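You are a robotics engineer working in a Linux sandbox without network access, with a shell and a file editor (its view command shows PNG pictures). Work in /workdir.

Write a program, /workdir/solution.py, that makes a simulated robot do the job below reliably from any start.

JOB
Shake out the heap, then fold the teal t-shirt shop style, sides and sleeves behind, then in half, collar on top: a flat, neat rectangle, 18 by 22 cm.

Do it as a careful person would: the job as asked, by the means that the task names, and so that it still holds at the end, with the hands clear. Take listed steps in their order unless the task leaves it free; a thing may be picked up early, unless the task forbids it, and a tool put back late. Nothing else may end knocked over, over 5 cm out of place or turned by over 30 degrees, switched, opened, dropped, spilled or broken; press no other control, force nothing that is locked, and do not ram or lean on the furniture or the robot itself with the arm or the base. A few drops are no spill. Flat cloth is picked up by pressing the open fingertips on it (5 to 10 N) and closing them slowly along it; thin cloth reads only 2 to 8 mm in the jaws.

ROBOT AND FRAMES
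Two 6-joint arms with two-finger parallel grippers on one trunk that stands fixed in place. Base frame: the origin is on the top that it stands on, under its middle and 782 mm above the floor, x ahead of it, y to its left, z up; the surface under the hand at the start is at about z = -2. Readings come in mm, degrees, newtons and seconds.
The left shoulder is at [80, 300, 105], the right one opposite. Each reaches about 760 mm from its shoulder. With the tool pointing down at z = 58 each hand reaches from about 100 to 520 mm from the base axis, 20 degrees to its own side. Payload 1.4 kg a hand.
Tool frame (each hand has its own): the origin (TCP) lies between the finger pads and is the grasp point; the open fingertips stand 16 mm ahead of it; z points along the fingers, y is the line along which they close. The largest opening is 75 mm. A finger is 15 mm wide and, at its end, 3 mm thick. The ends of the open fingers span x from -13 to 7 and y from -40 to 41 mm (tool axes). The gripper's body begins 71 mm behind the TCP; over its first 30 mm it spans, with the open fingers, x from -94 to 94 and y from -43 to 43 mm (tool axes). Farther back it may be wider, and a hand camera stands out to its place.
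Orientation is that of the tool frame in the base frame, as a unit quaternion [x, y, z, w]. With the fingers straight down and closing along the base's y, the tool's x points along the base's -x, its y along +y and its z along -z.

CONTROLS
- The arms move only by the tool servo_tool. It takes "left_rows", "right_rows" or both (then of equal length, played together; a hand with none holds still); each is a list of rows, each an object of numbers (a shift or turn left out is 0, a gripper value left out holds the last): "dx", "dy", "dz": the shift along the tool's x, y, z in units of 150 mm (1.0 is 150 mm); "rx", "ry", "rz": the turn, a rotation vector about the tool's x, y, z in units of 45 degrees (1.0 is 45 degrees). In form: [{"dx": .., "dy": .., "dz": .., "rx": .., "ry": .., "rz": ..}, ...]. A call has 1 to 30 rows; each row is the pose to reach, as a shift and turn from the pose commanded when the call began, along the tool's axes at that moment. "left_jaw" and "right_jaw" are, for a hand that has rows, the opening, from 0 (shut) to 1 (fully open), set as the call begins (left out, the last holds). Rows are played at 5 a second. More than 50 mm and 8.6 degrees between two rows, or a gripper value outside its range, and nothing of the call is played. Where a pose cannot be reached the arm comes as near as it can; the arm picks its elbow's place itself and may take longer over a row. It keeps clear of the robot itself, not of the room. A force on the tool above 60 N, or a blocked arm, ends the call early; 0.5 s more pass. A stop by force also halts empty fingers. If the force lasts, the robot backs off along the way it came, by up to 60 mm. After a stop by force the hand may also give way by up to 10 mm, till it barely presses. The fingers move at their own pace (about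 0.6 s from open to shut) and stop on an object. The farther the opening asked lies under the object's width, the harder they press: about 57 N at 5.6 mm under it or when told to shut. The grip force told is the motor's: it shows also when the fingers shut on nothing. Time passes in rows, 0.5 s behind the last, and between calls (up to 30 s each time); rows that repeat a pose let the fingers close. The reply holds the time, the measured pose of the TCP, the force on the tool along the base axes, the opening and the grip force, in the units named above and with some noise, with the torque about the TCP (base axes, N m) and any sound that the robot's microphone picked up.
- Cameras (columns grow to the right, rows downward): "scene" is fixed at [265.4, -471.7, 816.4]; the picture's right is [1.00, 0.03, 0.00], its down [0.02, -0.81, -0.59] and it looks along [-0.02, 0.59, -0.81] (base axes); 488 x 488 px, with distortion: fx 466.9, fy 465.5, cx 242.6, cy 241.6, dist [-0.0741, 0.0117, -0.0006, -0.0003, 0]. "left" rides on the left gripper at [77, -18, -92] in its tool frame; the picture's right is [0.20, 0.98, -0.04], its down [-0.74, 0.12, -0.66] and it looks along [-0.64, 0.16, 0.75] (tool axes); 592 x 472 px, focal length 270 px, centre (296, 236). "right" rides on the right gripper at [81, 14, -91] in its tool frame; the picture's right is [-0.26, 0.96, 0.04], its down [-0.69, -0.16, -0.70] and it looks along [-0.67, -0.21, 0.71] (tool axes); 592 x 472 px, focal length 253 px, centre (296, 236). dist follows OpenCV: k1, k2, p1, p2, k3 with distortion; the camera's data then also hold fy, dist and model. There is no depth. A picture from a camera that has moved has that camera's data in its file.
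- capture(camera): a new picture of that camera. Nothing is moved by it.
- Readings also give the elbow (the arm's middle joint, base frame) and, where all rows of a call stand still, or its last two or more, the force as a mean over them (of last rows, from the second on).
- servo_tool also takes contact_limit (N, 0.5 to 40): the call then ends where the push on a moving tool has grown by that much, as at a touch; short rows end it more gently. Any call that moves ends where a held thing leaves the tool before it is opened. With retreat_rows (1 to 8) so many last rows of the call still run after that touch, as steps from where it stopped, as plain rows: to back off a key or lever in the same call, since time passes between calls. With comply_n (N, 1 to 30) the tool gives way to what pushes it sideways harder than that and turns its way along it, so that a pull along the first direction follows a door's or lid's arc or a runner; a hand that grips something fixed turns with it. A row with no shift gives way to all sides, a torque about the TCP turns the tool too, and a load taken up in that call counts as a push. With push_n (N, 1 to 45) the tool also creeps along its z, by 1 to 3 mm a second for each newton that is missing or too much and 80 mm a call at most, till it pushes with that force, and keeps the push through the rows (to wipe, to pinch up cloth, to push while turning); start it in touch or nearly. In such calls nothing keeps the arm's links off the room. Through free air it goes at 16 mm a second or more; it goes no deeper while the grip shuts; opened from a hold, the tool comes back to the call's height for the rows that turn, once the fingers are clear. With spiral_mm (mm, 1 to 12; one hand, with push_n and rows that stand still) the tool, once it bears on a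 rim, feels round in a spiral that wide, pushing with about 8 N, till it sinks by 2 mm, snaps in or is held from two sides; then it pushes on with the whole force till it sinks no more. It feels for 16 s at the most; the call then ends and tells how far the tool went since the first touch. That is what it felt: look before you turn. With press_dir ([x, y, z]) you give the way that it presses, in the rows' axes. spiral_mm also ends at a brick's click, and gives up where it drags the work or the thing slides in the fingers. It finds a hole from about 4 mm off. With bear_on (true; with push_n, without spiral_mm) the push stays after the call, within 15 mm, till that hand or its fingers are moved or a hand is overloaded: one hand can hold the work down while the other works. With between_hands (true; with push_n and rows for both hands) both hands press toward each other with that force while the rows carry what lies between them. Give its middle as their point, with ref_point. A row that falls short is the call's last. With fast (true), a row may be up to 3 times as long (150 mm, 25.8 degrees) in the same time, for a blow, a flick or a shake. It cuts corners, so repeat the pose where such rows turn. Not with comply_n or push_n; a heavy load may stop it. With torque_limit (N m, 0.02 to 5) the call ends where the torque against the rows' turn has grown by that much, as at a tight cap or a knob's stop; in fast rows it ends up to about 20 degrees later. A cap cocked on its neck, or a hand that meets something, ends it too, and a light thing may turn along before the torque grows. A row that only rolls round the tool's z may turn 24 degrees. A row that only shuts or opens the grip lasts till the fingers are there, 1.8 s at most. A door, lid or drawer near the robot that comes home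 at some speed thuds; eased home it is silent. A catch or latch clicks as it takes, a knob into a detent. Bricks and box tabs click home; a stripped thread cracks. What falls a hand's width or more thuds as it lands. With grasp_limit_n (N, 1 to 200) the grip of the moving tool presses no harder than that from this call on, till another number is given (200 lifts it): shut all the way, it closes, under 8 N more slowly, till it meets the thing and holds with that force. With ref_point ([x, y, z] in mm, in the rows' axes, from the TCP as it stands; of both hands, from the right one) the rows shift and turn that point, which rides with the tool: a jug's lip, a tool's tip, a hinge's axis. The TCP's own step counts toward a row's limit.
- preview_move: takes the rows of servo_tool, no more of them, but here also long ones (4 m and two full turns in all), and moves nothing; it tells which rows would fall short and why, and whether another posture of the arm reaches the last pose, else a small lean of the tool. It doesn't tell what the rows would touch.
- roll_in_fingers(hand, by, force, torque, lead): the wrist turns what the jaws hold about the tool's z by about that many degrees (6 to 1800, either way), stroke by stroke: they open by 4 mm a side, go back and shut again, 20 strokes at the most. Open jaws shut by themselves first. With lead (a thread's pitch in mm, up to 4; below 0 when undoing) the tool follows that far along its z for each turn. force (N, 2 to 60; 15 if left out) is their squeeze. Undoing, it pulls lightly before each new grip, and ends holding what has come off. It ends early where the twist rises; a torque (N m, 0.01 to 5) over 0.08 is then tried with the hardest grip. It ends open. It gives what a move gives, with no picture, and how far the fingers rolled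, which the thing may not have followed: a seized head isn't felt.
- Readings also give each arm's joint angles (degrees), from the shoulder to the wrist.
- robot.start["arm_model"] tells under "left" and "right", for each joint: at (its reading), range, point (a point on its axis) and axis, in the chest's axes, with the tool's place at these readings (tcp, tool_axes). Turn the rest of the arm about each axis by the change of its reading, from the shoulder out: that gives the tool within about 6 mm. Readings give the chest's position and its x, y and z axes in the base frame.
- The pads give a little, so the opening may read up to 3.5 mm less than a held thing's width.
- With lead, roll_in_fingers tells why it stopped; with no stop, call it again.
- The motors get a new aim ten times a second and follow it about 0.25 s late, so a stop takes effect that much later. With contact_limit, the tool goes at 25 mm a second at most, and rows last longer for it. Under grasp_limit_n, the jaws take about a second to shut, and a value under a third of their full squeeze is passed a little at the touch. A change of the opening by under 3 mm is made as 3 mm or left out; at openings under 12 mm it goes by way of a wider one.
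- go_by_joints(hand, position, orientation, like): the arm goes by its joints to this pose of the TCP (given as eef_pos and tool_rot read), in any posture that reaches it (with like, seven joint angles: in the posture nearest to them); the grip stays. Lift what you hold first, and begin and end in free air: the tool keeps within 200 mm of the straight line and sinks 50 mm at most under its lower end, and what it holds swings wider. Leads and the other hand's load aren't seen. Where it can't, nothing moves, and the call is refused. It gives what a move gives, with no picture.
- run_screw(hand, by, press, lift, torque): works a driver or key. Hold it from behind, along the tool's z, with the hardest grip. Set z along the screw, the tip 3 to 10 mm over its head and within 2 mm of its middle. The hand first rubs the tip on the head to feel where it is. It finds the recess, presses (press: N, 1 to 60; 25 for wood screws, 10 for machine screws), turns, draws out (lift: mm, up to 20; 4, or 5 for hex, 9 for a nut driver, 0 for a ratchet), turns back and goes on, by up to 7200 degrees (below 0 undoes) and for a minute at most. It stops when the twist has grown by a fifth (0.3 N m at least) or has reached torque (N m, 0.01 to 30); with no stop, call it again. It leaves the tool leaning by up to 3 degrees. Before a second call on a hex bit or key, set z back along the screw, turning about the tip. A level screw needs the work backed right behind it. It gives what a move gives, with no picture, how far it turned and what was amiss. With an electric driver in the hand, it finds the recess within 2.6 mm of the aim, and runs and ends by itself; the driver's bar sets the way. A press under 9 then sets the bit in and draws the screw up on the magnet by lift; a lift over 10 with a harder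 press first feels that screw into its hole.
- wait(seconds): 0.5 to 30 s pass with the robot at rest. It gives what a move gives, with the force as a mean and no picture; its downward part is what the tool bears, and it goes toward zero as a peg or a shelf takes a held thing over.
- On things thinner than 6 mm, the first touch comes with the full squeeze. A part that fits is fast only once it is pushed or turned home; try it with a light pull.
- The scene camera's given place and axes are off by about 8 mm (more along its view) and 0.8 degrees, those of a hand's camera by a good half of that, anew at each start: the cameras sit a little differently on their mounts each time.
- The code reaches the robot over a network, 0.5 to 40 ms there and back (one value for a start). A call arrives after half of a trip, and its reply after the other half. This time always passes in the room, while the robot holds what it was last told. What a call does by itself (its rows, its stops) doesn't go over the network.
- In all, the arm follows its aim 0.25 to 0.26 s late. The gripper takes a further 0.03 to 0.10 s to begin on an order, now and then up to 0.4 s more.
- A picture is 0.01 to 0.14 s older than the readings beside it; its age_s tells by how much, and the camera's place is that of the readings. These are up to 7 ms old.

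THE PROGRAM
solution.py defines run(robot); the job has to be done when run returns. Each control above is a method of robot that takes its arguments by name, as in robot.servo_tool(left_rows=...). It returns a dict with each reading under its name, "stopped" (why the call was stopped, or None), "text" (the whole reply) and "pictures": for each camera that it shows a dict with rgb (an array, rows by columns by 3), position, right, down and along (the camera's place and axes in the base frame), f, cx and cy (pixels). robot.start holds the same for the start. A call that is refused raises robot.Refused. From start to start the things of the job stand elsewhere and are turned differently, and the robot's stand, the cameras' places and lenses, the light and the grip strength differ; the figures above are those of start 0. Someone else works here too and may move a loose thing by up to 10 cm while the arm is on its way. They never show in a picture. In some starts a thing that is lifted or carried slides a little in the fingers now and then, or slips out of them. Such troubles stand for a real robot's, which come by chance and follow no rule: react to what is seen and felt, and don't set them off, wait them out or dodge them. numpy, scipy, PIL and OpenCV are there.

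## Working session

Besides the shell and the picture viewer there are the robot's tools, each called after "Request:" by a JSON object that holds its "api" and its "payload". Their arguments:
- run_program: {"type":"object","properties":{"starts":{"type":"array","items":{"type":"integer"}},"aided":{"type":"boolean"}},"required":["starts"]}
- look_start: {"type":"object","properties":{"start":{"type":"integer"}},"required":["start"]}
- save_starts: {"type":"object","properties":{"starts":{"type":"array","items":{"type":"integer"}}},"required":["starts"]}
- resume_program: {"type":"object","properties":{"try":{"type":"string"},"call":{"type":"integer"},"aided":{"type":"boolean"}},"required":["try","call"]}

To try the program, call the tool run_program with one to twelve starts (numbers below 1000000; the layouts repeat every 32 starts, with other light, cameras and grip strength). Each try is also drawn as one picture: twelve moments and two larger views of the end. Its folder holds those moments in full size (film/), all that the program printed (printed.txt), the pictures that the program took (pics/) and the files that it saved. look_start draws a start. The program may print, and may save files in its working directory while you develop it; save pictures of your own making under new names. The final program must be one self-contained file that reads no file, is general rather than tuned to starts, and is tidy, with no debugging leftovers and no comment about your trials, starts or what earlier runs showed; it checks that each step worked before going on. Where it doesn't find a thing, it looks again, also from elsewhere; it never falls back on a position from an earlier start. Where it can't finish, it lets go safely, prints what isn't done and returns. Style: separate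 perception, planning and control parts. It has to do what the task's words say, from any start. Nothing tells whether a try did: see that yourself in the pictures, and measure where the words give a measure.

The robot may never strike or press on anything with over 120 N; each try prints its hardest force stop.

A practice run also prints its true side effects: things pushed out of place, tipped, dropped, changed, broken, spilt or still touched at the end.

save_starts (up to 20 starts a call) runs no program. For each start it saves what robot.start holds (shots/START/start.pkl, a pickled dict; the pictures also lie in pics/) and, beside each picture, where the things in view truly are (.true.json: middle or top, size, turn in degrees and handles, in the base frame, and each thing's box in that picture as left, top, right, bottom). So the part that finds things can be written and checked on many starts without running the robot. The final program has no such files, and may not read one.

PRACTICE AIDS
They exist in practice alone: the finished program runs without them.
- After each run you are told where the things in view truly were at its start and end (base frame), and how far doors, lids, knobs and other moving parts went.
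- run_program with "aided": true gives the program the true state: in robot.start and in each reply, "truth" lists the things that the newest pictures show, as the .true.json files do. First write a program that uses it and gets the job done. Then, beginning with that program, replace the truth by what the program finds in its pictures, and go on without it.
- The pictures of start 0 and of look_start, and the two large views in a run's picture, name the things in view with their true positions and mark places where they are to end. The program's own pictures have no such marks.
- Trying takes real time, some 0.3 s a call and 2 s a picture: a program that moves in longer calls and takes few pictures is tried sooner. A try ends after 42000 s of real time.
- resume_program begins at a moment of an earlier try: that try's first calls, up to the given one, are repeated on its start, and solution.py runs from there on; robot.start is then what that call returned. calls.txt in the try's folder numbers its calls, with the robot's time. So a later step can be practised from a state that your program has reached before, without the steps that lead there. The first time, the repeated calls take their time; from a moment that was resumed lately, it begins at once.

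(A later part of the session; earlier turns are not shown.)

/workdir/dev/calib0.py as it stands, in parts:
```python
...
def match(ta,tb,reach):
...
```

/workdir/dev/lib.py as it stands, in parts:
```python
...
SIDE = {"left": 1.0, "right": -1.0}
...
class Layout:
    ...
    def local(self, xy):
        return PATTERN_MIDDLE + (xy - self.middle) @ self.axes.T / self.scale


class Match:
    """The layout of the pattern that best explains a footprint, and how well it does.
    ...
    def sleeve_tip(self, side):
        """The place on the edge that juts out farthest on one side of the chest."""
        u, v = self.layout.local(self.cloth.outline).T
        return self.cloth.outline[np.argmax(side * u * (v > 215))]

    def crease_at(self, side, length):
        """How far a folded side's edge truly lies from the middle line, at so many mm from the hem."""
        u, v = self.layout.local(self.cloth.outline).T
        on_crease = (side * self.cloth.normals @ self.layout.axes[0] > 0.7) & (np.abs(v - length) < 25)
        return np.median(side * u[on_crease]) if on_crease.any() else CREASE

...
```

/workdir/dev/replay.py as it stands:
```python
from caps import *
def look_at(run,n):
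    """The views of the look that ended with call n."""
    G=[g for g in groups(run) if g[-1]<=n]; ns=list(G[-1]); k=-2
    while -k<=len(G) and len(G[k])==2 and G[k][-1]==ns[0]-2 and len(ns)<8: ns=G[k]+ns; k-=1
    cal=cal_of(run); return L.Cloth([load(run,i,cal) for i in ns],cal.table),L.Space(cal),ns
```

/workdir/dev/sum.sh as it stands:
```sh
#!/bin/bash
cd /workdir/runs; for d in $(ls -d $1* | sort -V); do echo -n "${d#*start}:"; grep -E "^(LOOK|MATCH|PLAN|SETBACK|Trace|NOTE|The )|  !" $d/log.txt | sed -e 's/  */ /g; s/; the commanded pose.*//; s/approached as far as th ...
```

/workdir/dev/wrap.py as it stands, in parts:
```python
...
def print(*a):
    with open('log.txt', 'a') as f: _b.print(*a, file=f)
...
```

View /workdir/view/m.jpg

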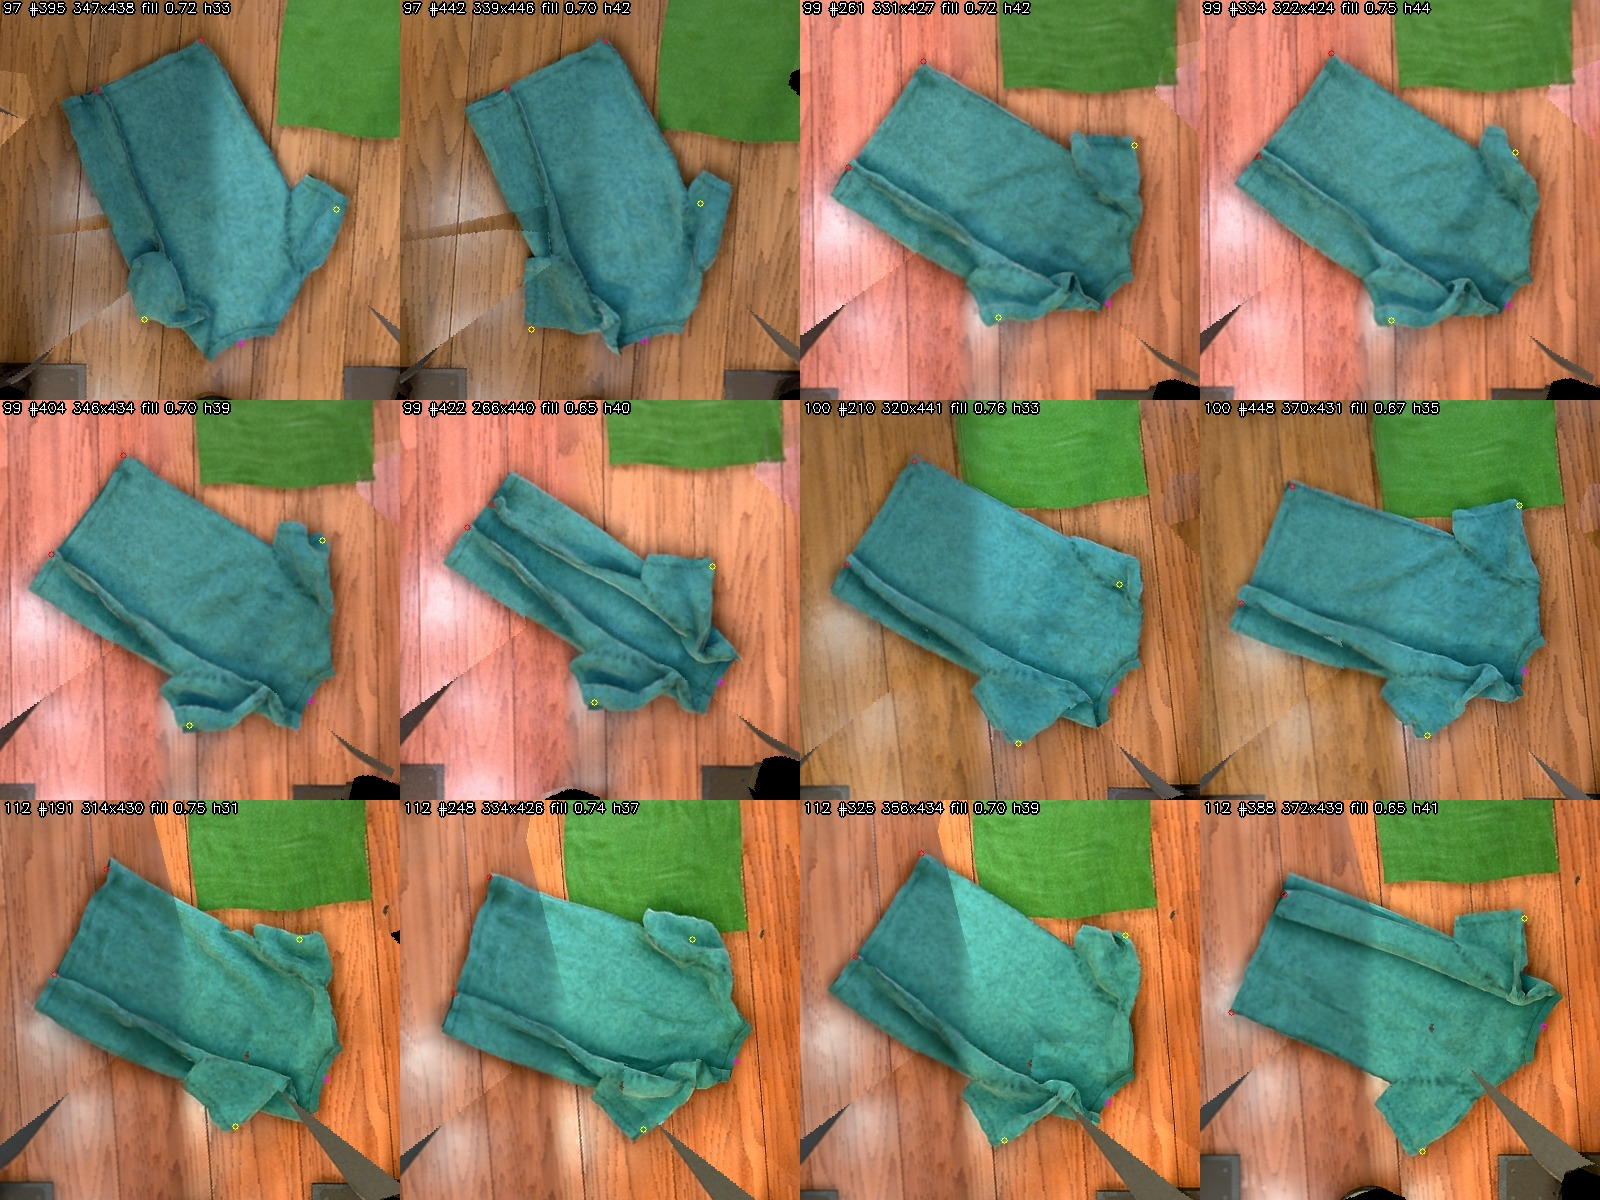

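```bash
cd /workdir && dev/sum.sh 030 | sed 's/|the cloth is not in the fingers[^|]*|/MISS/g; s/.*\(#[0-9]*\[f[0-9]* D\]\[\)/&/' | sed -E 's/ (heap|end|ends|corn|shou|hem|side)[<>]?(\([-0-9]*\))? #[0-9]+\[[^]]*\]/./g' | cut -c1-600; sed -n '/def _fold_side/,/def _fold_in_half/p' dev/src_v030/39_folds.py; grep -n "USE" dev/src_v030/39_folds.py | head -3; sed -n '/def cuff\|def sleeve/,/def crease_at/p' dev/src_v030/25_cloth.py
```

```text
32: #24[.25]......[f10] FREE- #184[f4] FREE- #202[f4] FOLD- #220[f6] FOLD+ | ! right hand out of reach, : row 1 (row 1: the arm would meet the robot's body; short by 14.0 mm an| |a move ended early stroke/pinch/press/move/follow/play| #235[f6] FOLD+ | ! right hand out of reach, : row 1 (row 1: the arm would meet the robot's body; short by 14.0 mm an| |a move ended early stroke/pinch/press/move/follow/play| #250[f6] FOLD+ | ! right hand out of reach, : row 1 (row 1: the arm would meet the robot's body; short by 16.0 mm an| |a move ended early stroke/pinch/press/move/follow/play| #265[f6] FOLD+ 
34: #27[.26].......[f8] FREE- #248[f9] FREE- #271[f8] FOLD- #295[f10] FOLD+ #318[f7] HALVE #342 |NOTE packet 195x216 fill 0.95 front 1| |The shirt is folded, 195 by 216 mm, with the collar on top.| t389.5 w4014
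37: #27[.24]........ shou<(25) | ! stopped in row 1 (left hand): the held thing left the tool| |a move ended early carry_out/pinch/set_jaws/play| #219[f69 D]..[f12] FOLD+ #284[f17] FOLD- MISS #301[f19] FOLD- #319[f14] HALVE #335 |NOTE packet 215x229 fill 0.92 front 1| #341[.27].... shou<(25) #441 |Traceback (most recent call last):| t661.2 w6575
38: #27[.25] heap |the way is not clear carry_out/pinch/press/travel/passage| #40[.24] heap |the way is not clear carry_out/pinch/press/travel/passage| #53[.24]..........[f12] FREE- #326[f11] FOLD- #349[f6] FREE+ MISS #371[f6] FREE+ #395[f8] FREE+ #417[f9] SLIDE #433[f10] FOLD+ #449[f7] SLIDE #466[f10] HALVE MISS #485[f9] HALVE MISS #505[f9] HALVE MISS #525[f9] HALVE MISS #545[f9] HALVE MISS #565[f8] HALVE MISS #586 #592 |Traceback (most recent call last):| t669.3 w6030
39: #27[.26].......[f7] FREE- #198[f6] FREE- #217[f6] FOLD- #236[f18] FOLD+ #254[f13] HALVE MISS #269[f14] HALVE MISS #284[f14] HALVE |the way is not clear stroke/pinch/press/move/follow| #296[f13] HALVE MISS #310[f12] HALVE #325 |NOTE packet 179x218 fill 0.93 front 1| |The shirt is folded, 179 by 218 mm, with the collar on top.| t425.5 w4522
40: #27[.24].......[f4] FREE+ #191[f7] FREE- #209[f4] FREE- #228[f6] FREE+ #246[f6] FOLD+ #264[f4] FOLD- #282[f8] HALVE MISS #298[f8] HALVE MISS #314[f8] SLIDE #329[f8] HALVE #346 |NOTE packet 195x209 fill 0.94 front 1| |The shirt is folded, 195 by 209 mm, with the collar on top.| t446.8 w4437
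42: #24[.17]......[f7] FREE- #170[f4] FOLD- #188[f8] FOLD+ | ! right hand out of reach, : row 1 (row 1: the arm would meet the robot's body; short by 3.0 mm and| |a move ended early stroke/pinch/press/move/follow/play| | ! stopped in row 1 (left hand): the arm was blocked (arm near the other arm)| #207[f10] SLIDE #221[f8] FOLD+ #239[f15] HALVE MISS #254[f14] HALVE | ! stopped in row 2 (left hand): the held thing left the tool| |a move ended early stroke/pinch/move/follow/play| #271[f15] HALVE MISS #286[f14] HALVE MISS #301[f14] HALVE #317 |NOTE packet 177x211 fill 0.93 front 1| |The shirt is f
44: #21[.21].......[f6] FREE+ #191[f6] FREE+ #207[f6] FOLD+ #224[f10] FOLD- MISS #242[f7] FREE- #260[f10] FOLD- #278[f9] HALVE MISS #294[f8] HALVE MISS #309[f9] HALVE MISS #325[f9] HALVE MISS #342[f8] HALVE MISS #358[f8] HALVE #374 |NOTE packet 183x208 fill 0.96 front 1| |The shirt is folded, 183 by 208 mm, with the collar on top.| t484.1 w4597
45: #27[.24]............[f13] FREE+ #310[f4] FREE+ #326[f6] FOLD+ #342[f6] FREE- #360[f7] FREE- #378[f9] FOLD- #396[f7] HALVE MISS #412[f8] HALVE #428 |NOTE packet 191x213 fill 0.92 front 1| |The shirt is folded, 191 by 213 mm, with the collar on top.| t611.1 w5925
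49: #24[.18]............[f9] FOLD+ #347[f15] FREE- #368[f17] FOLD- #386[f11] HALVE MISS #402[f10] HALVE #418 |NOTE packet 207x218 fill 0.89 front 1| #424[.24].. ends<(170) #492 |Traceback (most recent call last):| t657.4 w6487
52: #24[.26]..........[f8] FREE+ #253[f8] FOLD+ #271[f8] FREE- #289[f13] SLIDE #303[f11] FOLD- #320[f14] SLIDE #333[f17] HALVE | ! stopped in row 2 (right hand): the held thing left the tool| |a move ended early stroke/pinch/move/follow/play| #352[f17] HALVE MISS #366[f16] HALVE MISS #382[f20] HALVE MISS #399[f22] HALVE MISS #416[f21] HALVE MISS #434[f24] HALVE MISS #452[f22] HALVE MISS #469 #475[.52].. ends<(170) #535 |Traceback (most recent call last):| t689.3 w6231
57: #27[.24].....[f6] FREE+ #148[f9] FREE+ #166[f10] FOLD+ #181[f10] FREE- #197[f19] FOLD- MISS #214[f17] FOLD- #229[f13] SLIDE #242 #248[.52]....[f6] FREE+ #380[f4] FREE+ #398[f5] FOLD+ #417[f8] FREE- #434[f7] FREE- #452[f6] SLIDE #465[f8] FOLD- #482[f8] SLIDE #496[f9] HALVE MISS #514[f10] HALVE MISS #531[f9] HALVE #549 |NOTE packet 198x199 fill 0.93 front 1| #555 |Traceback (most recent call last):| t690.5 w6394
    def _fold_side(self, side):
        """Folds a side in by hem corner and sleeve, so that its crease runs parallel to the other side's."""
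        layout, match = self.layout, self.match
        inward, creases = -side * layout.axes[0], np.full(2, CREASE)
        if match.folded:
            creases = np.clip(2 * CREASE - layout.scale * match.crease_at(-side, [15, 306]), CREASE - 18, CREASE + 18)
        hem = self._hem_grip(side)
        hem_flap = (layout.middle - hem) @ inward + 3 - creases[0]
        tip = match.sleeve_tip(side)
        edge = match.edge_at((290 * side, 310)) if tip is None else layout.place(tip)
        drawn_out = edge - 5 * inward if tip is None else layout.place(CUFF_HIGH * (side, 1))
        sleeve_flap = (layout.middle - drawn_out) @ inward - creases[1]
        paths = (arc(hem, hem - 6 * inward, hem + (2 * hem_flap - self.HEM_USE - 6) * inward, 1.1, 10),
                 arc(edge + 7 * self.cloth.inward(edge), drawn_out,
                     drawn_out + (2 * sleeve_flap - self.SLEEVE_USE) * inward, 0.8, 14))
        return Gesture("fold", [Track(path, inward) for path in paths], side)

    def _fold_in_half(self):
80:    HEM_USE, SLEEVE_USE, COLLAR_USE = 30.0, 50.0, 25.0
125:        paths = (arc(hem, hem - 6 * inward, hem + (2 * hem_flap - self.HEM_USE - 6) * inward, 1.1, 10),
127:                     drawn_out + (2 * sleeve_flap - self.SLEEVE_USE) * inward, 0.8, 14))
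    def sleeve_tip(self, side, within=55.0):
        """The upper corner of a cuff as a point of the layout, or None where the sleeve is tucked in."""
        for tip, angle in self.cloth.corners():
            point = self.layout.local(tip)
            if norm(point - CUFF_HIGH * (side, 1)) < within and point[1] > 278 and angle < np.radians(130):
                return point
        return None

    def crease_at(self, side, lengths):
```

```bash
cd /workdir/dev && H=240 python3 zoom.py 4 400 '030_start34:318,342' '030_start39:254,325' '030_start40:282,346' '030_start44:278,374' '030_start45:396,428' '030_start49:386,418' '032_start107:235,260' '032_start114:530,556'
```

```text
(no output)
```

View /workdir/view/m.jpg

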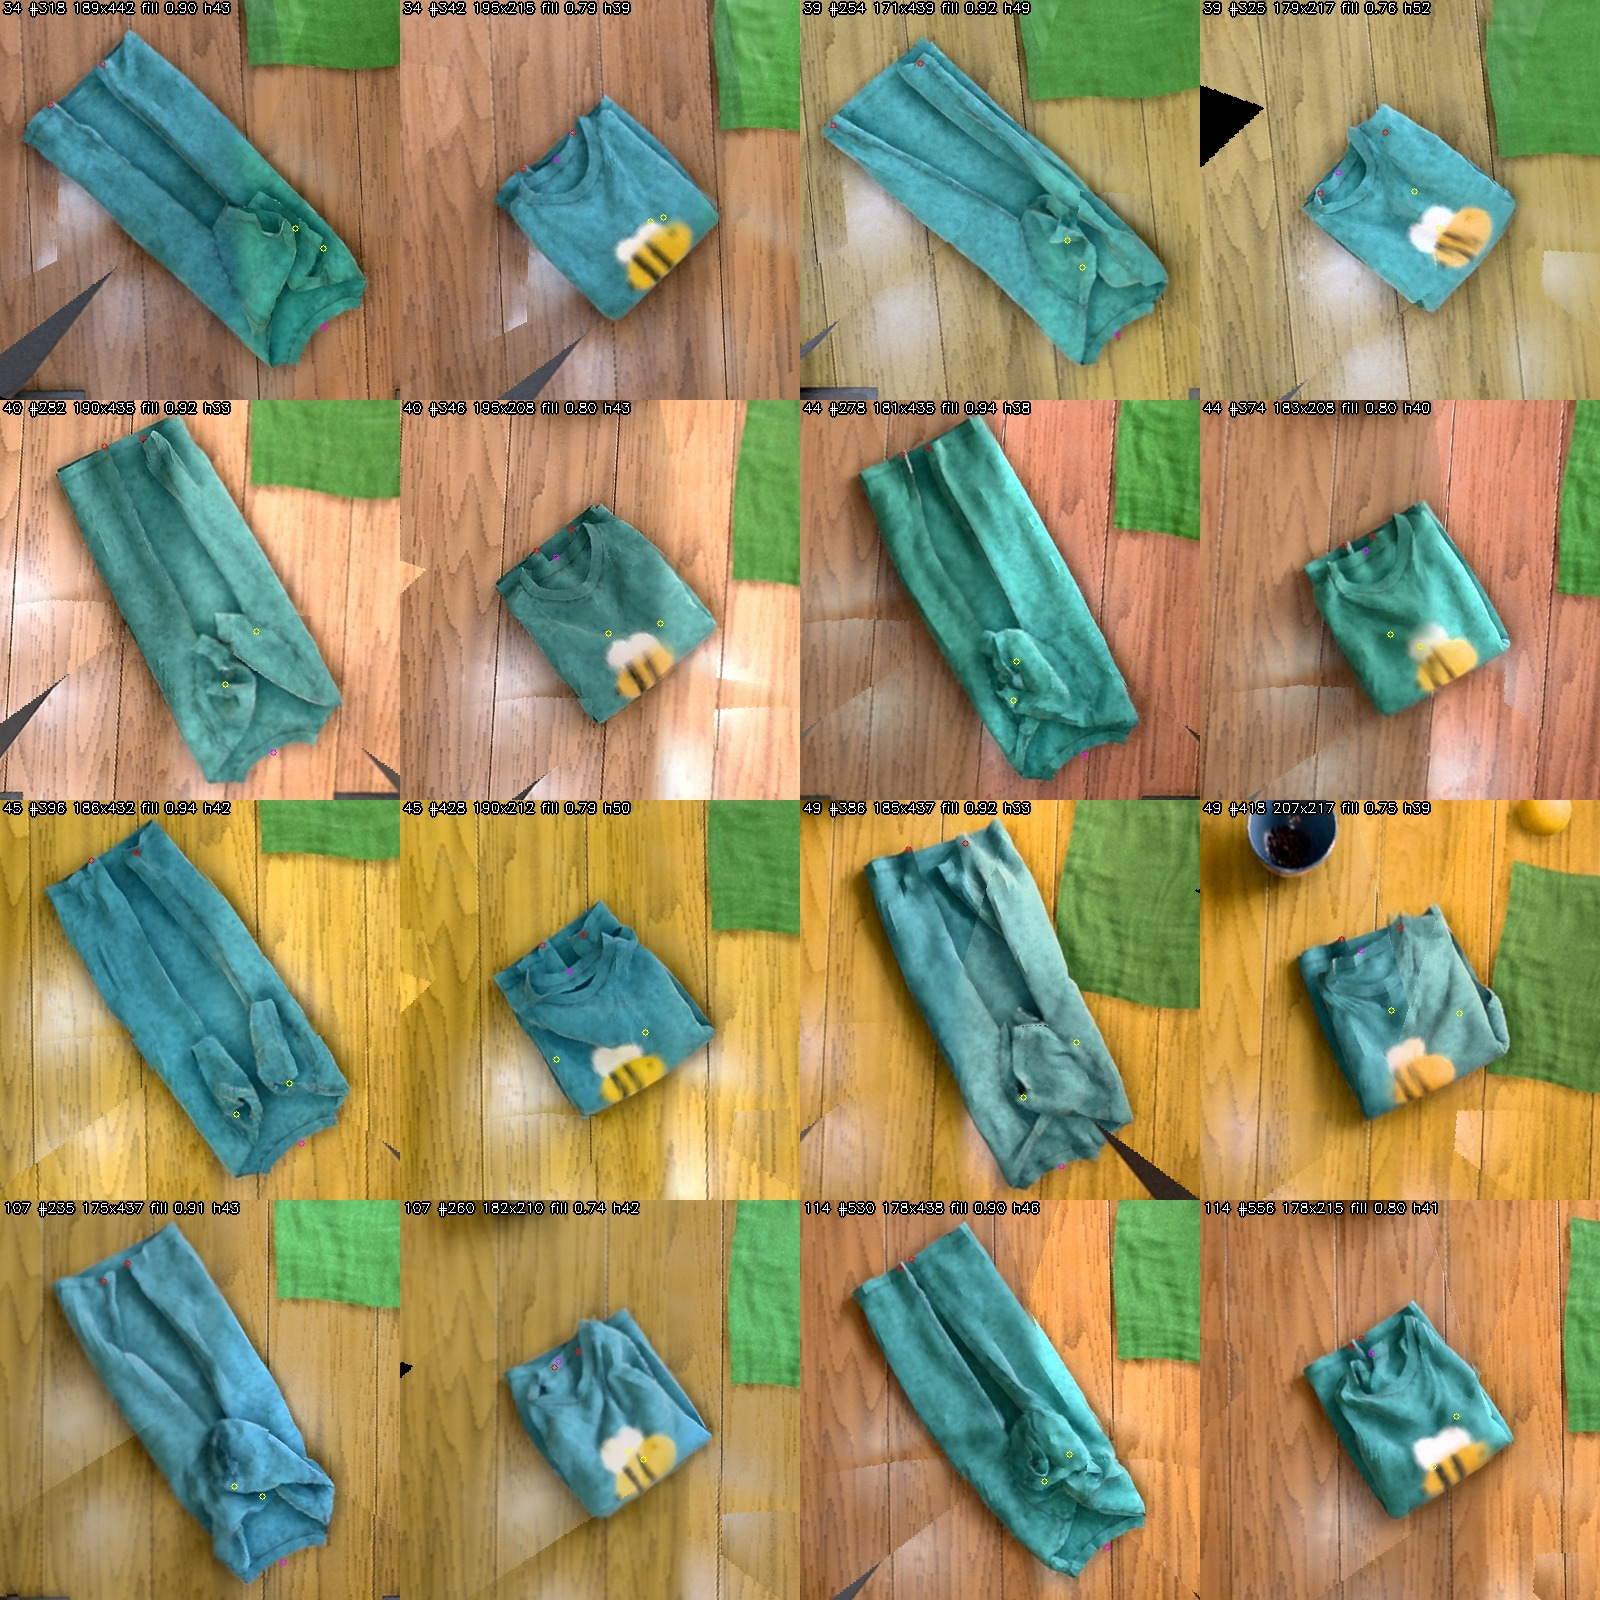

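```bash
cd /workdir/dev && cat > folds.py <<'E'
# folds.py NNN : for each side fold, where it took hold, where it went, and the crease that came of it
from replay import *
import re
np.set_printoptions(precision=0,suppress=True,linewidth=200)
for run in sorted(glob.glob('/workdir/runs/%s_*'%sys.argv[1])):
    ls=[l for l in open(run+'/log.txt') if l.startswith(('MATCH','PLAN','LOOK','SETB'))]
    for a,b,c in zip(ls,ls[1:],ls[2:]):
        if re.match('PLAN (FOLD|SIDE)[-+]',b) and a.startswith('MATCH') and c.startswith('LOOK'):
            m=re.search(r',(-?\d+)\) ([-+]*)',a); h=np.radians(float(m.group(1))); f=tuple(1 if x=='+' else -1 for x in m.group(2)); s=1 if b.split()[1][-1]=='+' else -1
            M=L.Match(look_at(run,int(a.split()[1]))[0],h,f); C=look_at(run,int(c.split()[1]))[0]; N=L.Match(C,h,f+(s,))
            g=[np.array(x,float) for x in re.findall(r'[lr]\((-?\d+),(-?\d+) f(-?\d+) l(-?\d+)',b)]; e=[np.array(x.split(),float)[:2] for x in re.findall(r'\[([^]]*)\]',b)]
            loc=lambda p,M=M:M.layout.local(p[:2])*(s,1)
            o=np.argsort([loc(x)[1] for x in g])
            t=M.cloth.views[0].truth; tip=max((loc(np.array(p)) for p in t['own_corners'][2:]),key=lambda p:p[0]) if t else 0
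            t=C.views[0].truth
            print(run.split('start')[1],c.split()[1],'%+d'%s,len(f),'hem',loc(g[o[0]]),'l%d'%g[o[0]][3],'>%.0f'%loc(e[o[0]])[0],'slv',loc(g[o[1]]),'l%d'%g[o[1]][3],'>%.0f'%loc(e[o[1]])[0],'tip',tip,'=>',np.array([N.crease_at(s,v) for v in (35,150,250,310,375)]),'jut%.0f'%loc(N.sleeve_tip(s),N)[0],'sh%.0f'%loc(N.layout.middle)[0],'h%d'%(t['top_z']+4) if t else '',sep=' ')
E
python3 folds.py 030 | sed 's/\.//g; s/  */ /g'; sed -n '/def _fold_in_half/,/def _moved/p;/^def arc/,/^class/p;/def _hem_grip/,/def _f/p' src_v030/39_folds.py; grep -n "exit" src_v030/39_folds.py
```

```text
32 220 -1 0 hem [155 17] l38 >54 slv [172 327] l10 >44 tip [129 355] => [85 90 88 88 87] jut89 sh13 h39
32 536 -1 0 hem [156 14] l30 >54 slv [192 316] l10 >-15 tip [193 326] => [88 90 91 89 86] jut92 sh15 h36
34 295 -1 0 hem [155 15] l30 >56 slv [169 321] l10 >50 tip [163 334] => [87 89 88 89 86] jut89 sh12 h29
34 318 +1 1 hem [143 29] l10 >70 slv [235 310] l30 >-10 tip [223 325] => [96 90 88 88 84] jut89 sh8 h45
37 284 +1 0 hem [157 15] l-10 >55 slv [231 301] l38 >-12 tip [233 308] => [81 92 87 84 80] jut89 sh-2 h34
37 319 -1 1 hem [132 15] l38 >96 slv [233 322] l38 >5 tip [228 327] => [99 93 91 90 84] jut92 sh26 h39
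38 349 -1 0 hem [165 16] l20 >47 slv [213 301] l10 >-13 tip [219 312] => [86 90 91 89 87] jut91 sh14 h38
38 449 +1 1 hem [153 18] l10 >59 slv [236 308] l20 >-17 tip [236 321] => [92 89 89 89 89] jut90 sh10 h33
39 236 -1 0 hem [157 19] l30 >51 slv [130 302] l10 >85 tip [ 28 329] => [78 83 85 86 89] jut90 sh10 h40
39 254 +1 1 hem [130 22] l10 >101 slv [220 300] l20 >-8 tip [216 308] => [86 85 81 79 82] jut83 sh7 h49
40 264 +1 0 hem [154 17] l0 >54 slv [197 305] l20 >19 tip [172 317] => [84 87 89 86 86] jut90 sh4 h40
40 282 -1 1 hem [151 14] l38 >69 slv [180 274] l10 >42 tip [118 289] => [79 90 93 96 96] jut97 sh14 h40
42 188 -1 0 hem [156 17] l38 >54 slv [226 305] l30 >-15 tip [223 314] => [81 90 93 94 85] jut94 sh18 h41
42 239 +1 1 hem [149 19] l0 >69 slv [247 314] l38 >-22 tip [247 328] => [86 87 87 87 86] jut88 sh2 h40
44 224 +1 0 hem [158 18] l0 >52 slv [191 289] l20 >28 tip [198 287] => [91 97 92 85 81] jut93 sh8 h38
44 278 -1 1 hem [166 17] l38 >43 slv [203 293] l10 >-15 tip [213 303] => [86 89 89 88 85] jut90 sh16 h40
45 342 +1 0 hem [158 21] l10 >52 slv [177 321] l20 >42 tip [171 341] => [83 89 88 88 86] jut89 sh6 h38
45 396 -1 1 hem [152 14] l38 >80 slv [191 332] l10 >32 tip [164 347] => [82 92 92 92 89] jut93 sh17 h38
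49 347 +1 0 hem [152 20] l10 >61 slv [233 309] l30 >-11 tip [234 316] => [92 89 84 80 73] jut87 sh0 h46
49 386 -1 1 hem [150 19] l38 >62 slv [230 320] l10 >14 tip [230 334] => [88 91 88 90 88] jut91 sh25 h31
52 271 +1 0 hem [160 20] l10 >52 slv [216 318] l38 >-12 tip [216 329] => [90 90 90 84 84] jut92 sh4 h33
52 320 -1 1 hem [154 17] l20 >53 slv [224 332] l30 >-3 tip [225 342] => [85 94 91 91 79] jut93 sh17 h42
57 181 +1 0 hem [160 18] l10 >55 slv [176 310] l20 >47 tip [171 271] => [88 93 90 82 80] jut92 sh6 h42
57 229 -1 1 hem [159 15] l30 >49 slv [187 318] l10 >7 tip [195 328] => [ 85 89 102 102 94] jut103 sh14 h43
57 417 +1 0 hem [151 20] l10 >56 slv [195 309] l38 >20 tip [198 311] => [90 93 90 90 87] jut92 sh15 h30
57 482 -1 1 hem [160 20] l30 >43 slv [191 319] l10 >23 tip [162 322] => [83 89 91 93 88] jut94 sh5 h39
def arc(taken, start, end, arch, landing):
    """The path that draws pinched cloth out to `start` and carries it over to `end`."""
    share = np.linspace(0, 1, 19)
    places = start + np.outer(1 - np.cos(share * np.pi), end - start) / 2
    heights = 8 + (landing - 8) * share + arch * norm(end - start) / 2 * np.sin(share * np.pi)
    return np.vstack([waypoints([taken], 10), waypoints(places, heights)])


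class Stroke:
    def _hem_grip(self, side):
        return self.match.edge_at((HEM_GRIP + (17, 0)) * (side, 1)) - 3 * side * self.layout.axes[0]

    def _free_sleeve(self, side):
    def _fold_in_half(self):
        hemward = -self.layout.axes[1]
        u, v = self.layout.local(self.cloth.outline).T
        hem, top = (self.cloth.outline @ hemward)[[np.argmin(np.abs(u) + np.abs(v)), np.argmax(v)]]
        tracks = []
        for side in (1, -1):
            taken = self.cloth.outline[np.argmin(np.abs(u - side * COLLAR_GRIP[0]) + 1e3 * (v < 300))] + 4 * hemward
            start = taken + 4 * side * self.layout.axes[0]
            travel = hem + top - 2 * taken @ hemward - self.COLLAR_USE
            tracks.append(Track(arc(taken, start, start + travel * hemward, 0.6, 20), hemward, 45))
        return Gesture("halve", tracks)

    def _moved(self, gesture, target):
48:        self.exit = [self._station(-1, further * onward, dict.fromkeys(HANDS, -rise))
67:                    if space.is_clear(above, space.route(above, [space.stations(grips, -8)] + stroke.stations() + stroke.exit)):
```

```bash
cd /workdir/dev && cp -r ../src src_v032 && python3 pinches.py 032 'HALVE' | cut -c1-150; head -3 grips.py; python3 grips.py 4 400 HALVE 032_start111 032_start117 032_start107 032_start97; grep -B4 -A3 "out of reach" ../runs/032_start{97,119}/log.txt | cut -d/ -f4 | cut -c1-330
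```

```text
100: 
107: HA l38[-9,8]F11=1.9 r38[-12,2]F11=2.7
110: HA l38[-12,-4]F12=2.5 r38[-8,-6]F14=1.7
111: HA l38[-29,-19]F13=MISS r38[-6,-5]F14=MISS | HA l38[-17,-7]F11=MISS r38[-8,-6]F15=2.6 | HA l38[-23,-9]F12=1.5 r38[-8,-6]F13=2.0
112: 
114: HA l38[-23,-8]F12=2.2 r38[-6,-2]F13=1.9
115: 
117: HA l38[-14,-5]F12=MISS r38[-25,-7]F18=2.7 | HA l38[-16,-11]F12=MISS r38[-26,-11]F20=1.6 | HA l38[-15,-11]F12=2.0 r38[-21,-16]F19=2.0
118: 
119: 
97: HA l38[-15,-8]F12=1.9 r38[-14,2]F17=1.9
99: 
# grips.py cols w NAME run[:k,k] ...: for each PLAN NAME: look view and hover view around each grip, with the finger ends as pressed
from replay import *
cols=int(sys.argv[1]); w=int(sys.argv[2]); name=sys.argv[3]; ims=[]; half=int(os.environ.get('H',60)); RAW=os.environ.get('RAW')
log.txt-  #102 t122.7 w1194 l[513 270 472] F[-1 -1 -2] w2.5 r[665 -16 437] F[-5 -2 -3] w2.7 | [553 252 33][688 30 115][654 -14 444][590 278 272][556 234 460] 0.16 476
log.txt-  #103 t124.2 w1204 l[513 270 472] F[-1 -1 -1] w2.5 r[665 -16 437] F[-4 -1 -2] w2.7 | [536 245 33][636 9 113][654 -14 444][573 275 267][556 234 460] 0.12 476
log.txt-  #104 t128.7 w1250 l[150 69 26] F[2 -1 7] w2.5 r[280 -207 20] F[1 4 -0] w2.7 | [496 198 -2][526 -47 -2][282 -208 18][304 139 22][177 45 15] 0.74 48
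log.txt-  #105 t131.0 w1275 l[155 62 28] F[-0 0 -0] w37.6 r[281 -210 20] F[2 2 -1] w37.8 | [497 197 -2][527 -47 -2][270 -211 17][299 140 18][168 17 16] 0.79 28
log.txt:     ! left hand out of reach, approached as far as the arm can: row 1 (row 1: the arm can't take that pose from this posture; short by 0.0 mm and 5.0 degrees)
log.txt-Setback: a move ended early
log.txt-SETBACK a move ended early carry_out
log.txt-  #106 t131.9 w1283 l[154 64 28] F[-0 1 -0] w44.5 r[281 -212 19] F[0 0 -0] w44.7 | [497 197 -2][527 -47 -2][267 -213 14][299 140 18][165 16 16] 0.79 25
--
log.txt-  #152 t204.8 w1753 l[514 280 452] F[1 -1 2] w3.3 r[651 -10 441] F[-4 -1 -2] w3.1 | [537 258 391][565 263 249][537 123 46][672 8 418][650 -36 201] 0.18 458
log.txt-  #153 t211.3 w1815 l[287 171 149] F[1 -1 1] w3.3 r[420 -124 148] F[3 3 1] w3.1 | [300 147 85][397 183 0][535 134 -4][407 -123 101][510 -87 -3] 0.47 157
log.txt-  #154 t216.8 w1892 l[151 94 24] F[2 -3 2] w3.0 r[271 -186 20] F[1 5 -0] w3.1 | [178 102 -1][337 151 8][503 105 -4][279 -175 2][439 -126 -4] 0.65 30
log.txt-  #155 t218.9 w1922 l[144 112 22] F[-0 0 0] w38.0 r[267 -179 21] F[1 1 0] w38.1 | [182 114 3][338 156 6][503 105 -4][272 -171 1][430 -128 -4] 0.67 28
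log.txt:     ! right hand out of reach, approached as far as the arm can: row 1 (row 1: the arm can't take that pose from this posture; short by 0.0 mm and 5.0 degrees)
log.txt-Setback: a move ended early
log.txt-SETBACK a move ended early carry_out
log.txt-  #156 t219.8 w1930 l[144 114 21] F[1 -2 0] w45.0 r[267 -179 21] F[-1 -0 1] w45.1 | [185 117 3][338 156 6][503 105 -4][272 -171 1][430 -128 -4] 0.67 28
```

View /workdir/view/m.jpg

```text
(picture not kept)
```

```bash
cd /workdir && cat src/35_places.py src/38_choice.py
```

```text
# ======================================================================================================
# Planning: where the shirt is laid
# ======================================================================================================

HEADINGS = np.arange(-180, 180, 5)
GRID_ROWS = np.array(list(itertools.product(HEADINGS, range(220, 441, 10), range(-90, 211, 10))), float)
GRID = Layout(GRID_ROWS[:, 1:], np.radians(GRID_ROWS[:, 0]))
SHAKE_SPOT = np.array([310.0, 20.0])


def excess(value, limit, tolerance):
    return np.maximum((value - limit) / tolerance, 0) ** 2


def jointly(*costs):
    return np.sqrt(sum(cost ** 2 for cost in costs))


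def best_layouts(costs):
    """From costs over the grid, the cheapest layout of each heading with its cost."""
    for rows in np.split(np.arange(len(costs)), len(HEADINGS)):
        k = rows[costs[rows].argmin()]
        yield costs[k], Layout(GRID.middle[k], GRID.hemward[k])


def cheapest(items, count=None):
    """The things of (cost, thing) pairs in the order of their costs."""
    return [thing for _, thing in sorted(items, key=lambda item: item[0])[:count]]


class Ground:
    """Rates how badly places and layouts suit lying cloth, a pinch or a passing hand; 1 is about the limit."""

    def __init__(self, cloth):
        self.to_others = distance_to(cloth.others) - distance_to(~cloth.others)
        self.to_standing = distance_to(cloth.standing)
        to_mast = np.hypot(MAP_X, MAP_Y)
        self.roomy_side = 1 if np.sum(MAP_Y[cloth.others]) <= 0 else -1
        reach = {hand: np.hypot(MAP_X - arm.base[0], MAP_Y - arm.base[1]) for hand, arm in NOMINAL.items()}
        self.lying = (excess(to_mast, 95, -30) + sum(excess(r, 125, -45) for r in reach.values())
                      + excess(MAP_X, 570, 60) + excess(MAP_X, 70, -50) + excess(np.abs(MAP_Y), 350, 35)
                      + excess(self.to_standing, 55, -25))
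        self.passing, self.pinch = {}, {}
        for hand, arm in NOMINAL.items():
            past_mast = (arm.base[0] * SIDE[hand] * -MAP_Y + abs(arm.base[1]) * MAP_X) / np.maximum(reach[hand], 1)
            self.passing[hand] = jointly(excess(reach[hand], 235, -60), excess(reach[hand], 450, 230),
                                         excess(reach[OTHER[hand]], 230, -110), excess(to_mast, 200, -100),
                                         excess(past_mast, 150, -80), excess(np.abs(MAP_Y), 260, 70),
                                         excess(self.to_standing, 110, -50))
            self.pinch[hand] = jointly(self.passing[hand], excess(reach[hand], 480, 150), excess(self.to_others, 80, -52))

    def is_bare(self, fingers):
        return sample(self.to_others, fingers).min() > 15

    def covered(self, points, layouts=GRID):
        """A measure of how much of a shape lies on other things."""
        return np.mean([np.maximum(25 - sample(self.to_others, layouts.place(point)), 0) for point in points], 0) / 12

    @staticmethod
    def worst(image, points, layouts=GRID):
        return np.max([sample(image, layouts.place(point)) for point in points], 0)

    @staticmethod
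    def pair(images, points, layouts=GRID):
        """The cost of the left hand at the first point of the pattern while the right hand is at the second."""
        places = dict(zip(HANDS, map(layouts.place, points)))
        costs = [sample(images[hand], places[hand]) for hand in HANDS]
        outs = {hand: places[hand] - NOMINAL[hand].base[:2] for hand in HANDS}
        for hand, other in OTHER.items():
            wrist = places[other] - 80 * outs[other] / norm(outs[other])[..., None] - NOMINAL[hand].base[:2]
            way, length = outs[hand].T / norm(outs[hand]), norm(outs[hand]) - 80
            aside, beyond = -SIDE[hand] * np.sum(wrist.T * across(way), 0), np.sum(wrist.T * way, 0) - length
            costs.append(excess(np.where(beyond > 0, np.hypot(aside, beyond), aside), 240, -150))
        return jointly(*costs)


class Hold:
    """Both hands carry the shirt. The hold's frame has x forward and the left hand on its y axis."""

    def __init__(self, space, grips, cloth_middle):
        self.space, self.grips = space, grips
        line = grips["left"].xy - grips["right"].xy
        self.middle, self.span = grips["right"].xy + line / 2, norm(line)
        self.turn = wrap(heading(line) - np.pi / 2)
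        self.axes = {hand: rz(-self.turn) @ grips[hand].axes for hand in HANDS}
        self.cloth_side = np.sign((cloth_middle - self.middle) @ bearing(self.turn))

    def at(self, middle, height, turn=0.0, slack=0.0, flip=0.0):
        """Joints of both arms. With `flip` 1 the jaws' line is mirrored, as when the shirt is turned over."""
        sideways = across(bearing(turn)) * (self.span - slack) / 2
        for apart in np.radians([0, 8, 16, 24, 32]):
            joints = {hand: self.space.over(hand, middle + SIDE[hand] * sideways, rz(turn) @ rx(-SIDE[hand] * apart)
                                            @ rz(-2 * flip * wrap(heading(axes[:, 1]), np.pi / 2)) @ axes, height)
                      for hand, axes in self.axes.items()}
            if self.space.gap(joints) > ARM_GAP + 3:
                return joints
        raise Setback("the arms would meet")

    def flips(self, lay):
        return float(self.cloth_side == lay.sense)

    def aloft(self, lay, ahead=0.0, slack=10.0):
        """Where the shirt hangs free to be shaken."""
        return self.at(SHAKE_SPOT + (ahead, 0), max(lay.depth + 80, 430), 0.0, slack, self.flips(lay) / 2)

    def lifting(self, lay):
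        return [self.at(self.middle + share * (SHAKE_SPOT - self.middle), height, (1 - share) * self.turn, 10 * share,
                        share * self.flips(lay) / 2) for share, height in ((0.2, 70), (0.5, 160), (0.8, 280))] + [self.aloft(lay)]

    def shaking(self, lay):
        fore, back, rest = (self.aloft(lay, ahead) for ahead in (55, -55, 0))
        return [fore, fore, back, back] * 3 + [rest] * 3

    def widen(self, lay, by=15.0):
        """Widens the hold, if the shirt can still be shaken then."""
        self.span += by
        with contextlib.suppress(Setback):
            if self.span < 540 and self.shaking(lay):
                return True
        self.span -= by
        return False

    def can_lift(self, lay):
        with contextlib.suppress(Setback):
            start = self.space.stations(self.grips, 10)
            return self.space.is_clear(start, self.space.route(start, self.lifting(lay) + self.shaking(lay)[:3]))
        return False

    def way_down(self, lay):
        """Rows from aloft to the start of a lay, those of the lay, and whether it swings; None if there is no way."""
        with contextlib.suppress(Setback):
            space, start = self.space, self.aloft(lay)
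            first, swing, rest = lay.legs(self)
            lead, rows = space.route(start, [first]), space.route(first, swing, pace=3)
            rows += space.route(rows[-1] if rows else first, rest)
            if space.is_clear(start, lead + rows):
                return lead, rows, bool(swing)
        return None


class Lay:
    """The path that lays a hanging shirt down: it ends with the hold's middle at `end`, going along `way`."""

    # Rows of a swing, as (ahead of its turning point, above the height at which the shirt just touches).
    SWING = np.array([(230, 75), (115, 75), (0, 65), (0, 45), (15, -35), (55, -150), (110, -235)])
    HELD_BORDER = 22.0

    def __init__(self, layout, held, shape):
        left, right = layout.place(held)
        self.layout, self.end, self.turn = layout, (left + right) / 2, wrap(heading(left - right) - np.pi / 2)
        ahead = (layout.place(shape) - self.end) @ bearing(self.turn)
        self.sense = -np.sign(ahead.mean())
        self.way, self.depth = self.sense * bearing(self.turn), np.abs(ahead).max()
        self.end = self.end - self.HELD_BORDER * self.way

    def legs(self, hold):
        """The station to start from, those of the swing (none where there is room to drag), and the slow ones."""
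        def station(back, height, share=0.5):
            return hold.at(self.end - back * self.way, height, self.turn, flip=share * hold.flips(self))

        landing = [station(75, 50, 1), station(0, 10, 1)]
        for back in np.arange(self.depth + 20, self.depth - 150, -15):
            try:
                if back >= self.depth - 10:
                    return (station(back, self.depth + 45), [],
                            [station(back - 10, self.depth - 10), station(back / 2, self.depth / 2 - 15)] + landing)
                swing = [station(back - ahead, self.depth + above * min(1, self.depth / 425))
                         for ahead, above in self.SWING]
                return swing[0], swing[1:], landing
            except Setback:
                continue
        raise Setback("there is no room to lay the shirt down")


# ======================================================================================================
# Planning: where to take the shirt in order to spread it
# ======================================================================================================

SHOULDER_HOLD = NECK_SIDE + 0.7 * (SHOULDER_END - NECK_SIDE)
# Edges by which the open shirt can be held: the points in the left and right hand, and how untidily it then falls.
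Edge = collections.namedtuple("Edge", "name points roughness")
EDGES = (Edge("hem", np.array([HEM_CORNER, HEM_CORNER * OTHER_SIDE]), 0.5),
         Edge("shoulders", np.array([SHOULDER_HOLD, SHOULDER_HOLD * OTHER_SIDE]), 0.0),
         Edge("side", np.array([HEM_CORNER, SHOULDER_END]), 4.0),
         Edge("side", np.array([SHOULDER_END, HEM_CORNER]), 4.0))
Move = collections.namedtuple("Move", "name grips lays")


def laying_cost(ground, held, shape):
    """The cost, over the grid, of laying down a shape that hangs from two of its points."""
    forward = -across(unit(held[0] - held[1]))
    depth = max((shape - held[0]) @ forward, key=abs)
    is_away, turn = depth < 0, heading((forward @ GRID.axes).T)
    hands = [ground.pair(ground.passing, held + share * depth * forward) for share in (0, 0.88)]
    return (jointly(ground.worst(ground.lying, shape), *hands) * 1.5 + 0.3 * turn ** 2
            + 0.6 * is_away + (2.5 if is_away else 0.3) * ground.covered(shape))


class Outlook:
    """For each way to hold the open shirt, the lays that lead soonest to a layout in which it can be folded.

    `mirror` (1, -1) tells whether an edge's points are mirrored as seen from above; `face` is 1 for face down.
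    """

    def __init__(self, ground):
        self.points = {(k, mirror): edge.points * (mirror, 1) for k, edge in enumerate(EDGES) for mirror in (1, -1)}
        self.put = {way: laying_cost(ground, points, PATTERN_EDGE[::10]) for way, points in self.points.items()}
        self.ready, self.onward = folding_cost(ground), {1: np.inf, -1: np.inf}
        take = {way: 1 + 0.15 * EDGES[way[0]].roughness + np.expm1(2.5 * np.minimum(ground.pair(ground.pinch, points), 3))
                for way, points in self.points.items()}
        for _ in range(3):
            self.onward = {face: np.min([take[way] + self.value(way, face) for way in take], 0) for face in (1, -1)}

    def _costs(self, way, face):
        k, mirror = way
        for flip in (1, -1):
            rest = self.onward[face * flip]
            if face * flip == 1:
                rest = np.minimum(rest, 2 * self.ready + EDGES[k].roughness)
            yield self.points[k, mirror * flip], self.put[k, mirror * flip] + rest

    def value(self, way, face):
        return min(costs.min() for _, costs in self._costs(way, face))

    def lays(self, way, face):
        found = [(cost, (layout, held)) for held, costs in self._costs(way, face) for cost, layout in best_layouts(costs)]
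        return [Lay(layout, held, PATTERN) for layout, held in cheapest(found, 10)]


class Spreader:
    """Chooses the next way to take and lay the shirt, from what is seen of it and the moves made before."""

    def __init__(self, space, cloth, history=(), last_held=()):
        self.space, self.cloth, self.history, self.last_held = space, cloth, history, last_held
        self.ground, self.match = Ground(cloth), Match(cloth)

    def moves(self):
        """All feasible moves, the most promising first."""
        yield from self._pattern_moves()
        by_ends = self._by_tips("ends", self.cloth.ends(), 270)
        if "end" in self.history[-1:] and self.cloth.area < 0.42 * PATTERN_AREA:
            yield from by_ends
        if len(self.last_held) == 2 or self.cloth.area > 0.42 * PATTERN_AREA:
            for tips in self._neighbouring_corners():
                yield from self._by_tips("corners", tips, 410)
        if "end" in self.history[-1:]:
            yield from by_ends
        yield from self._draws()

    def _repeats(self, name):
        return len(list(itertools.takewhile(name.__eq__, reversed(self.history)))) ** 2

    def _track(self, tip):
        inward = self.cloth.inward(tip)
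        return Track(waypoints([tip + 14 * inward], 0), across(inward), opening=WIDE)

    def _novelty(self, xy):
        """How far places lie from the line along which the shirt was held last."""
        if not self.last_held:
            return np.full(np.shape(xy)[:-1], 100.0)
        return cKDTree(np.linspace(self.last_held[0], self.last_held[-1], 40)).query(xy)[0]

    def _draws(self):
        """One-handed lifts by the place that hung lowest, or else by one that is easy to get at."""
        outline = self.cloth.outline
        merit = self._novelty(outline) if self.last_held else -0.3 * norm(outline - SHAKE_SPOT)
        costs = {hand: 60 * sample(self.ground.pinch[hand], outline) - merit for hand in HANDS}
        tried = {hand: [] for hand in HANDS}
        for _, k, hand in sorted((costs[hand][k], k, hand) for hand in HANDS for k in range(len(outline))):
            if all(norm(outline[k] - xy) > 30 for xy in tried[hand]):
                tried[hand].append(outline[k])
                for grips in itertools.islice(grip_choices(self.space, self.ground, {hand: self._track(outline[k])}), 1):
                    yield Move("end" if self.last_held else "heap", grips, [])

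    def _neighbouring_corners(self):
        """Pairs of sharp corners, not both held before, with about a hem's length of straight edge between them."""
        pairs, edge = [], cKDTree(self.cloth.outline)
        hull = cv2.convexHull(self.cloth.outline.astype(np.float32))
        corners = [(tip, angle) for tip, angle in self.cloth.corners() if cv2.pointPolygonTest(hull, tuple(tip), True) < 8]
        for (a, angle_a), (b, angle_b) in itertools.combinations(corners, 2):
            novelty = self._novelty(np.array([a, b])).max()
            if 170 < norm(a - b) < 400 and novelty > 45:
                bulge = edge.query(np.linspace(a, b, 20))[0].mean()
                pairs.append((angle_a + angle_b + bulge / 15 + abs(norm(a - b) - 300) / 120 - novelty / 150, (a, b)))
        return cheapest(pairs, 4)

    def _by_tips(self, name, tips, depth):
        ground, half = self.ground, norm(tips[0] - tips[1]) / 2 + 20
        shape = np.array([(-half, 0), (half, 0), (100, depth), (-100, depth)])
        costs = laying_cost(ground, shape[:2], evenly(shape, 40)) + ground.pair(ground.pinch, shape[:2])
        if depth < 300:
            costs = costs + ground.worst(np.minimum(*ground.pinch.values()), shape[2:])
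        lays = [Lay(layout, shape[:2], shape) for layout in cheapest(best_layouts(costs), 8)]
        moves = (move for tracks in assignments(map(self._track, tips)) for move in self._held(name, tracks, lays))
        yield from itertools.islice(moves, 1)

    def _pattern_moves(self):
        """Holds by hem, shoulders or a side, where the shirt's shape shows them."""
        match, options = self.match, []
        if not (match.is_open or match.hem_shows()):
            return
        outlook, face = Outlook(self.ground), -1 if match.face_up else 1
        for way, points in outlook.points.items():
            edge = EDGES[way[0]]
            tips = [match.edge_at(point, point[1] == 0) for point in points]
            miss = norm(match.layout.place(points) - tips).max()
            leeway = 30 if edge.name == "hem" else 60 if edge.name == "shoulders" and self._repeats("hem") else 12
            if miss < 90 + leeway and (match.is_open or edge.name == "hem"):
                cost = (outlook.value(way, face) + 0.15 * edge.roughness + max(miss - 10, 0) / leeway
                        + (0.7 + 3 * (edge.name == "hem")) * self._repeats(edge.name))
                options.append((cost, (edge.name, way, tips)))
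        for name, way, tips in cheapest(options):
            tracks = {hand: track._replace(closing=across(track.closing)) if point[1] > 0 else track
                      for hand, track, point in zip(HANDS, map(self._track, tips), outlook.points[way])}
            if is_uncrossed(tracks):
                yield from self._held(name, tracks, outlook.lays(way, face))

    def _held(self, name, tracks, lays):
        """The move, if there is one, that takes the shirt with both hands and makes one of the lays."""
        for grips in itertools.islice(grip_choices(self.space, self.ground, tracks), 0, 9, 4):
            hold = Hold(self.space, grips, self.cloth.middle)
            for k, lay in enumerate(lays if hold.can_lift(lays[0]) else ()):
                if hold.way_down(lay):
                    yield Move(name, grips, lays[k:])
                    return
```

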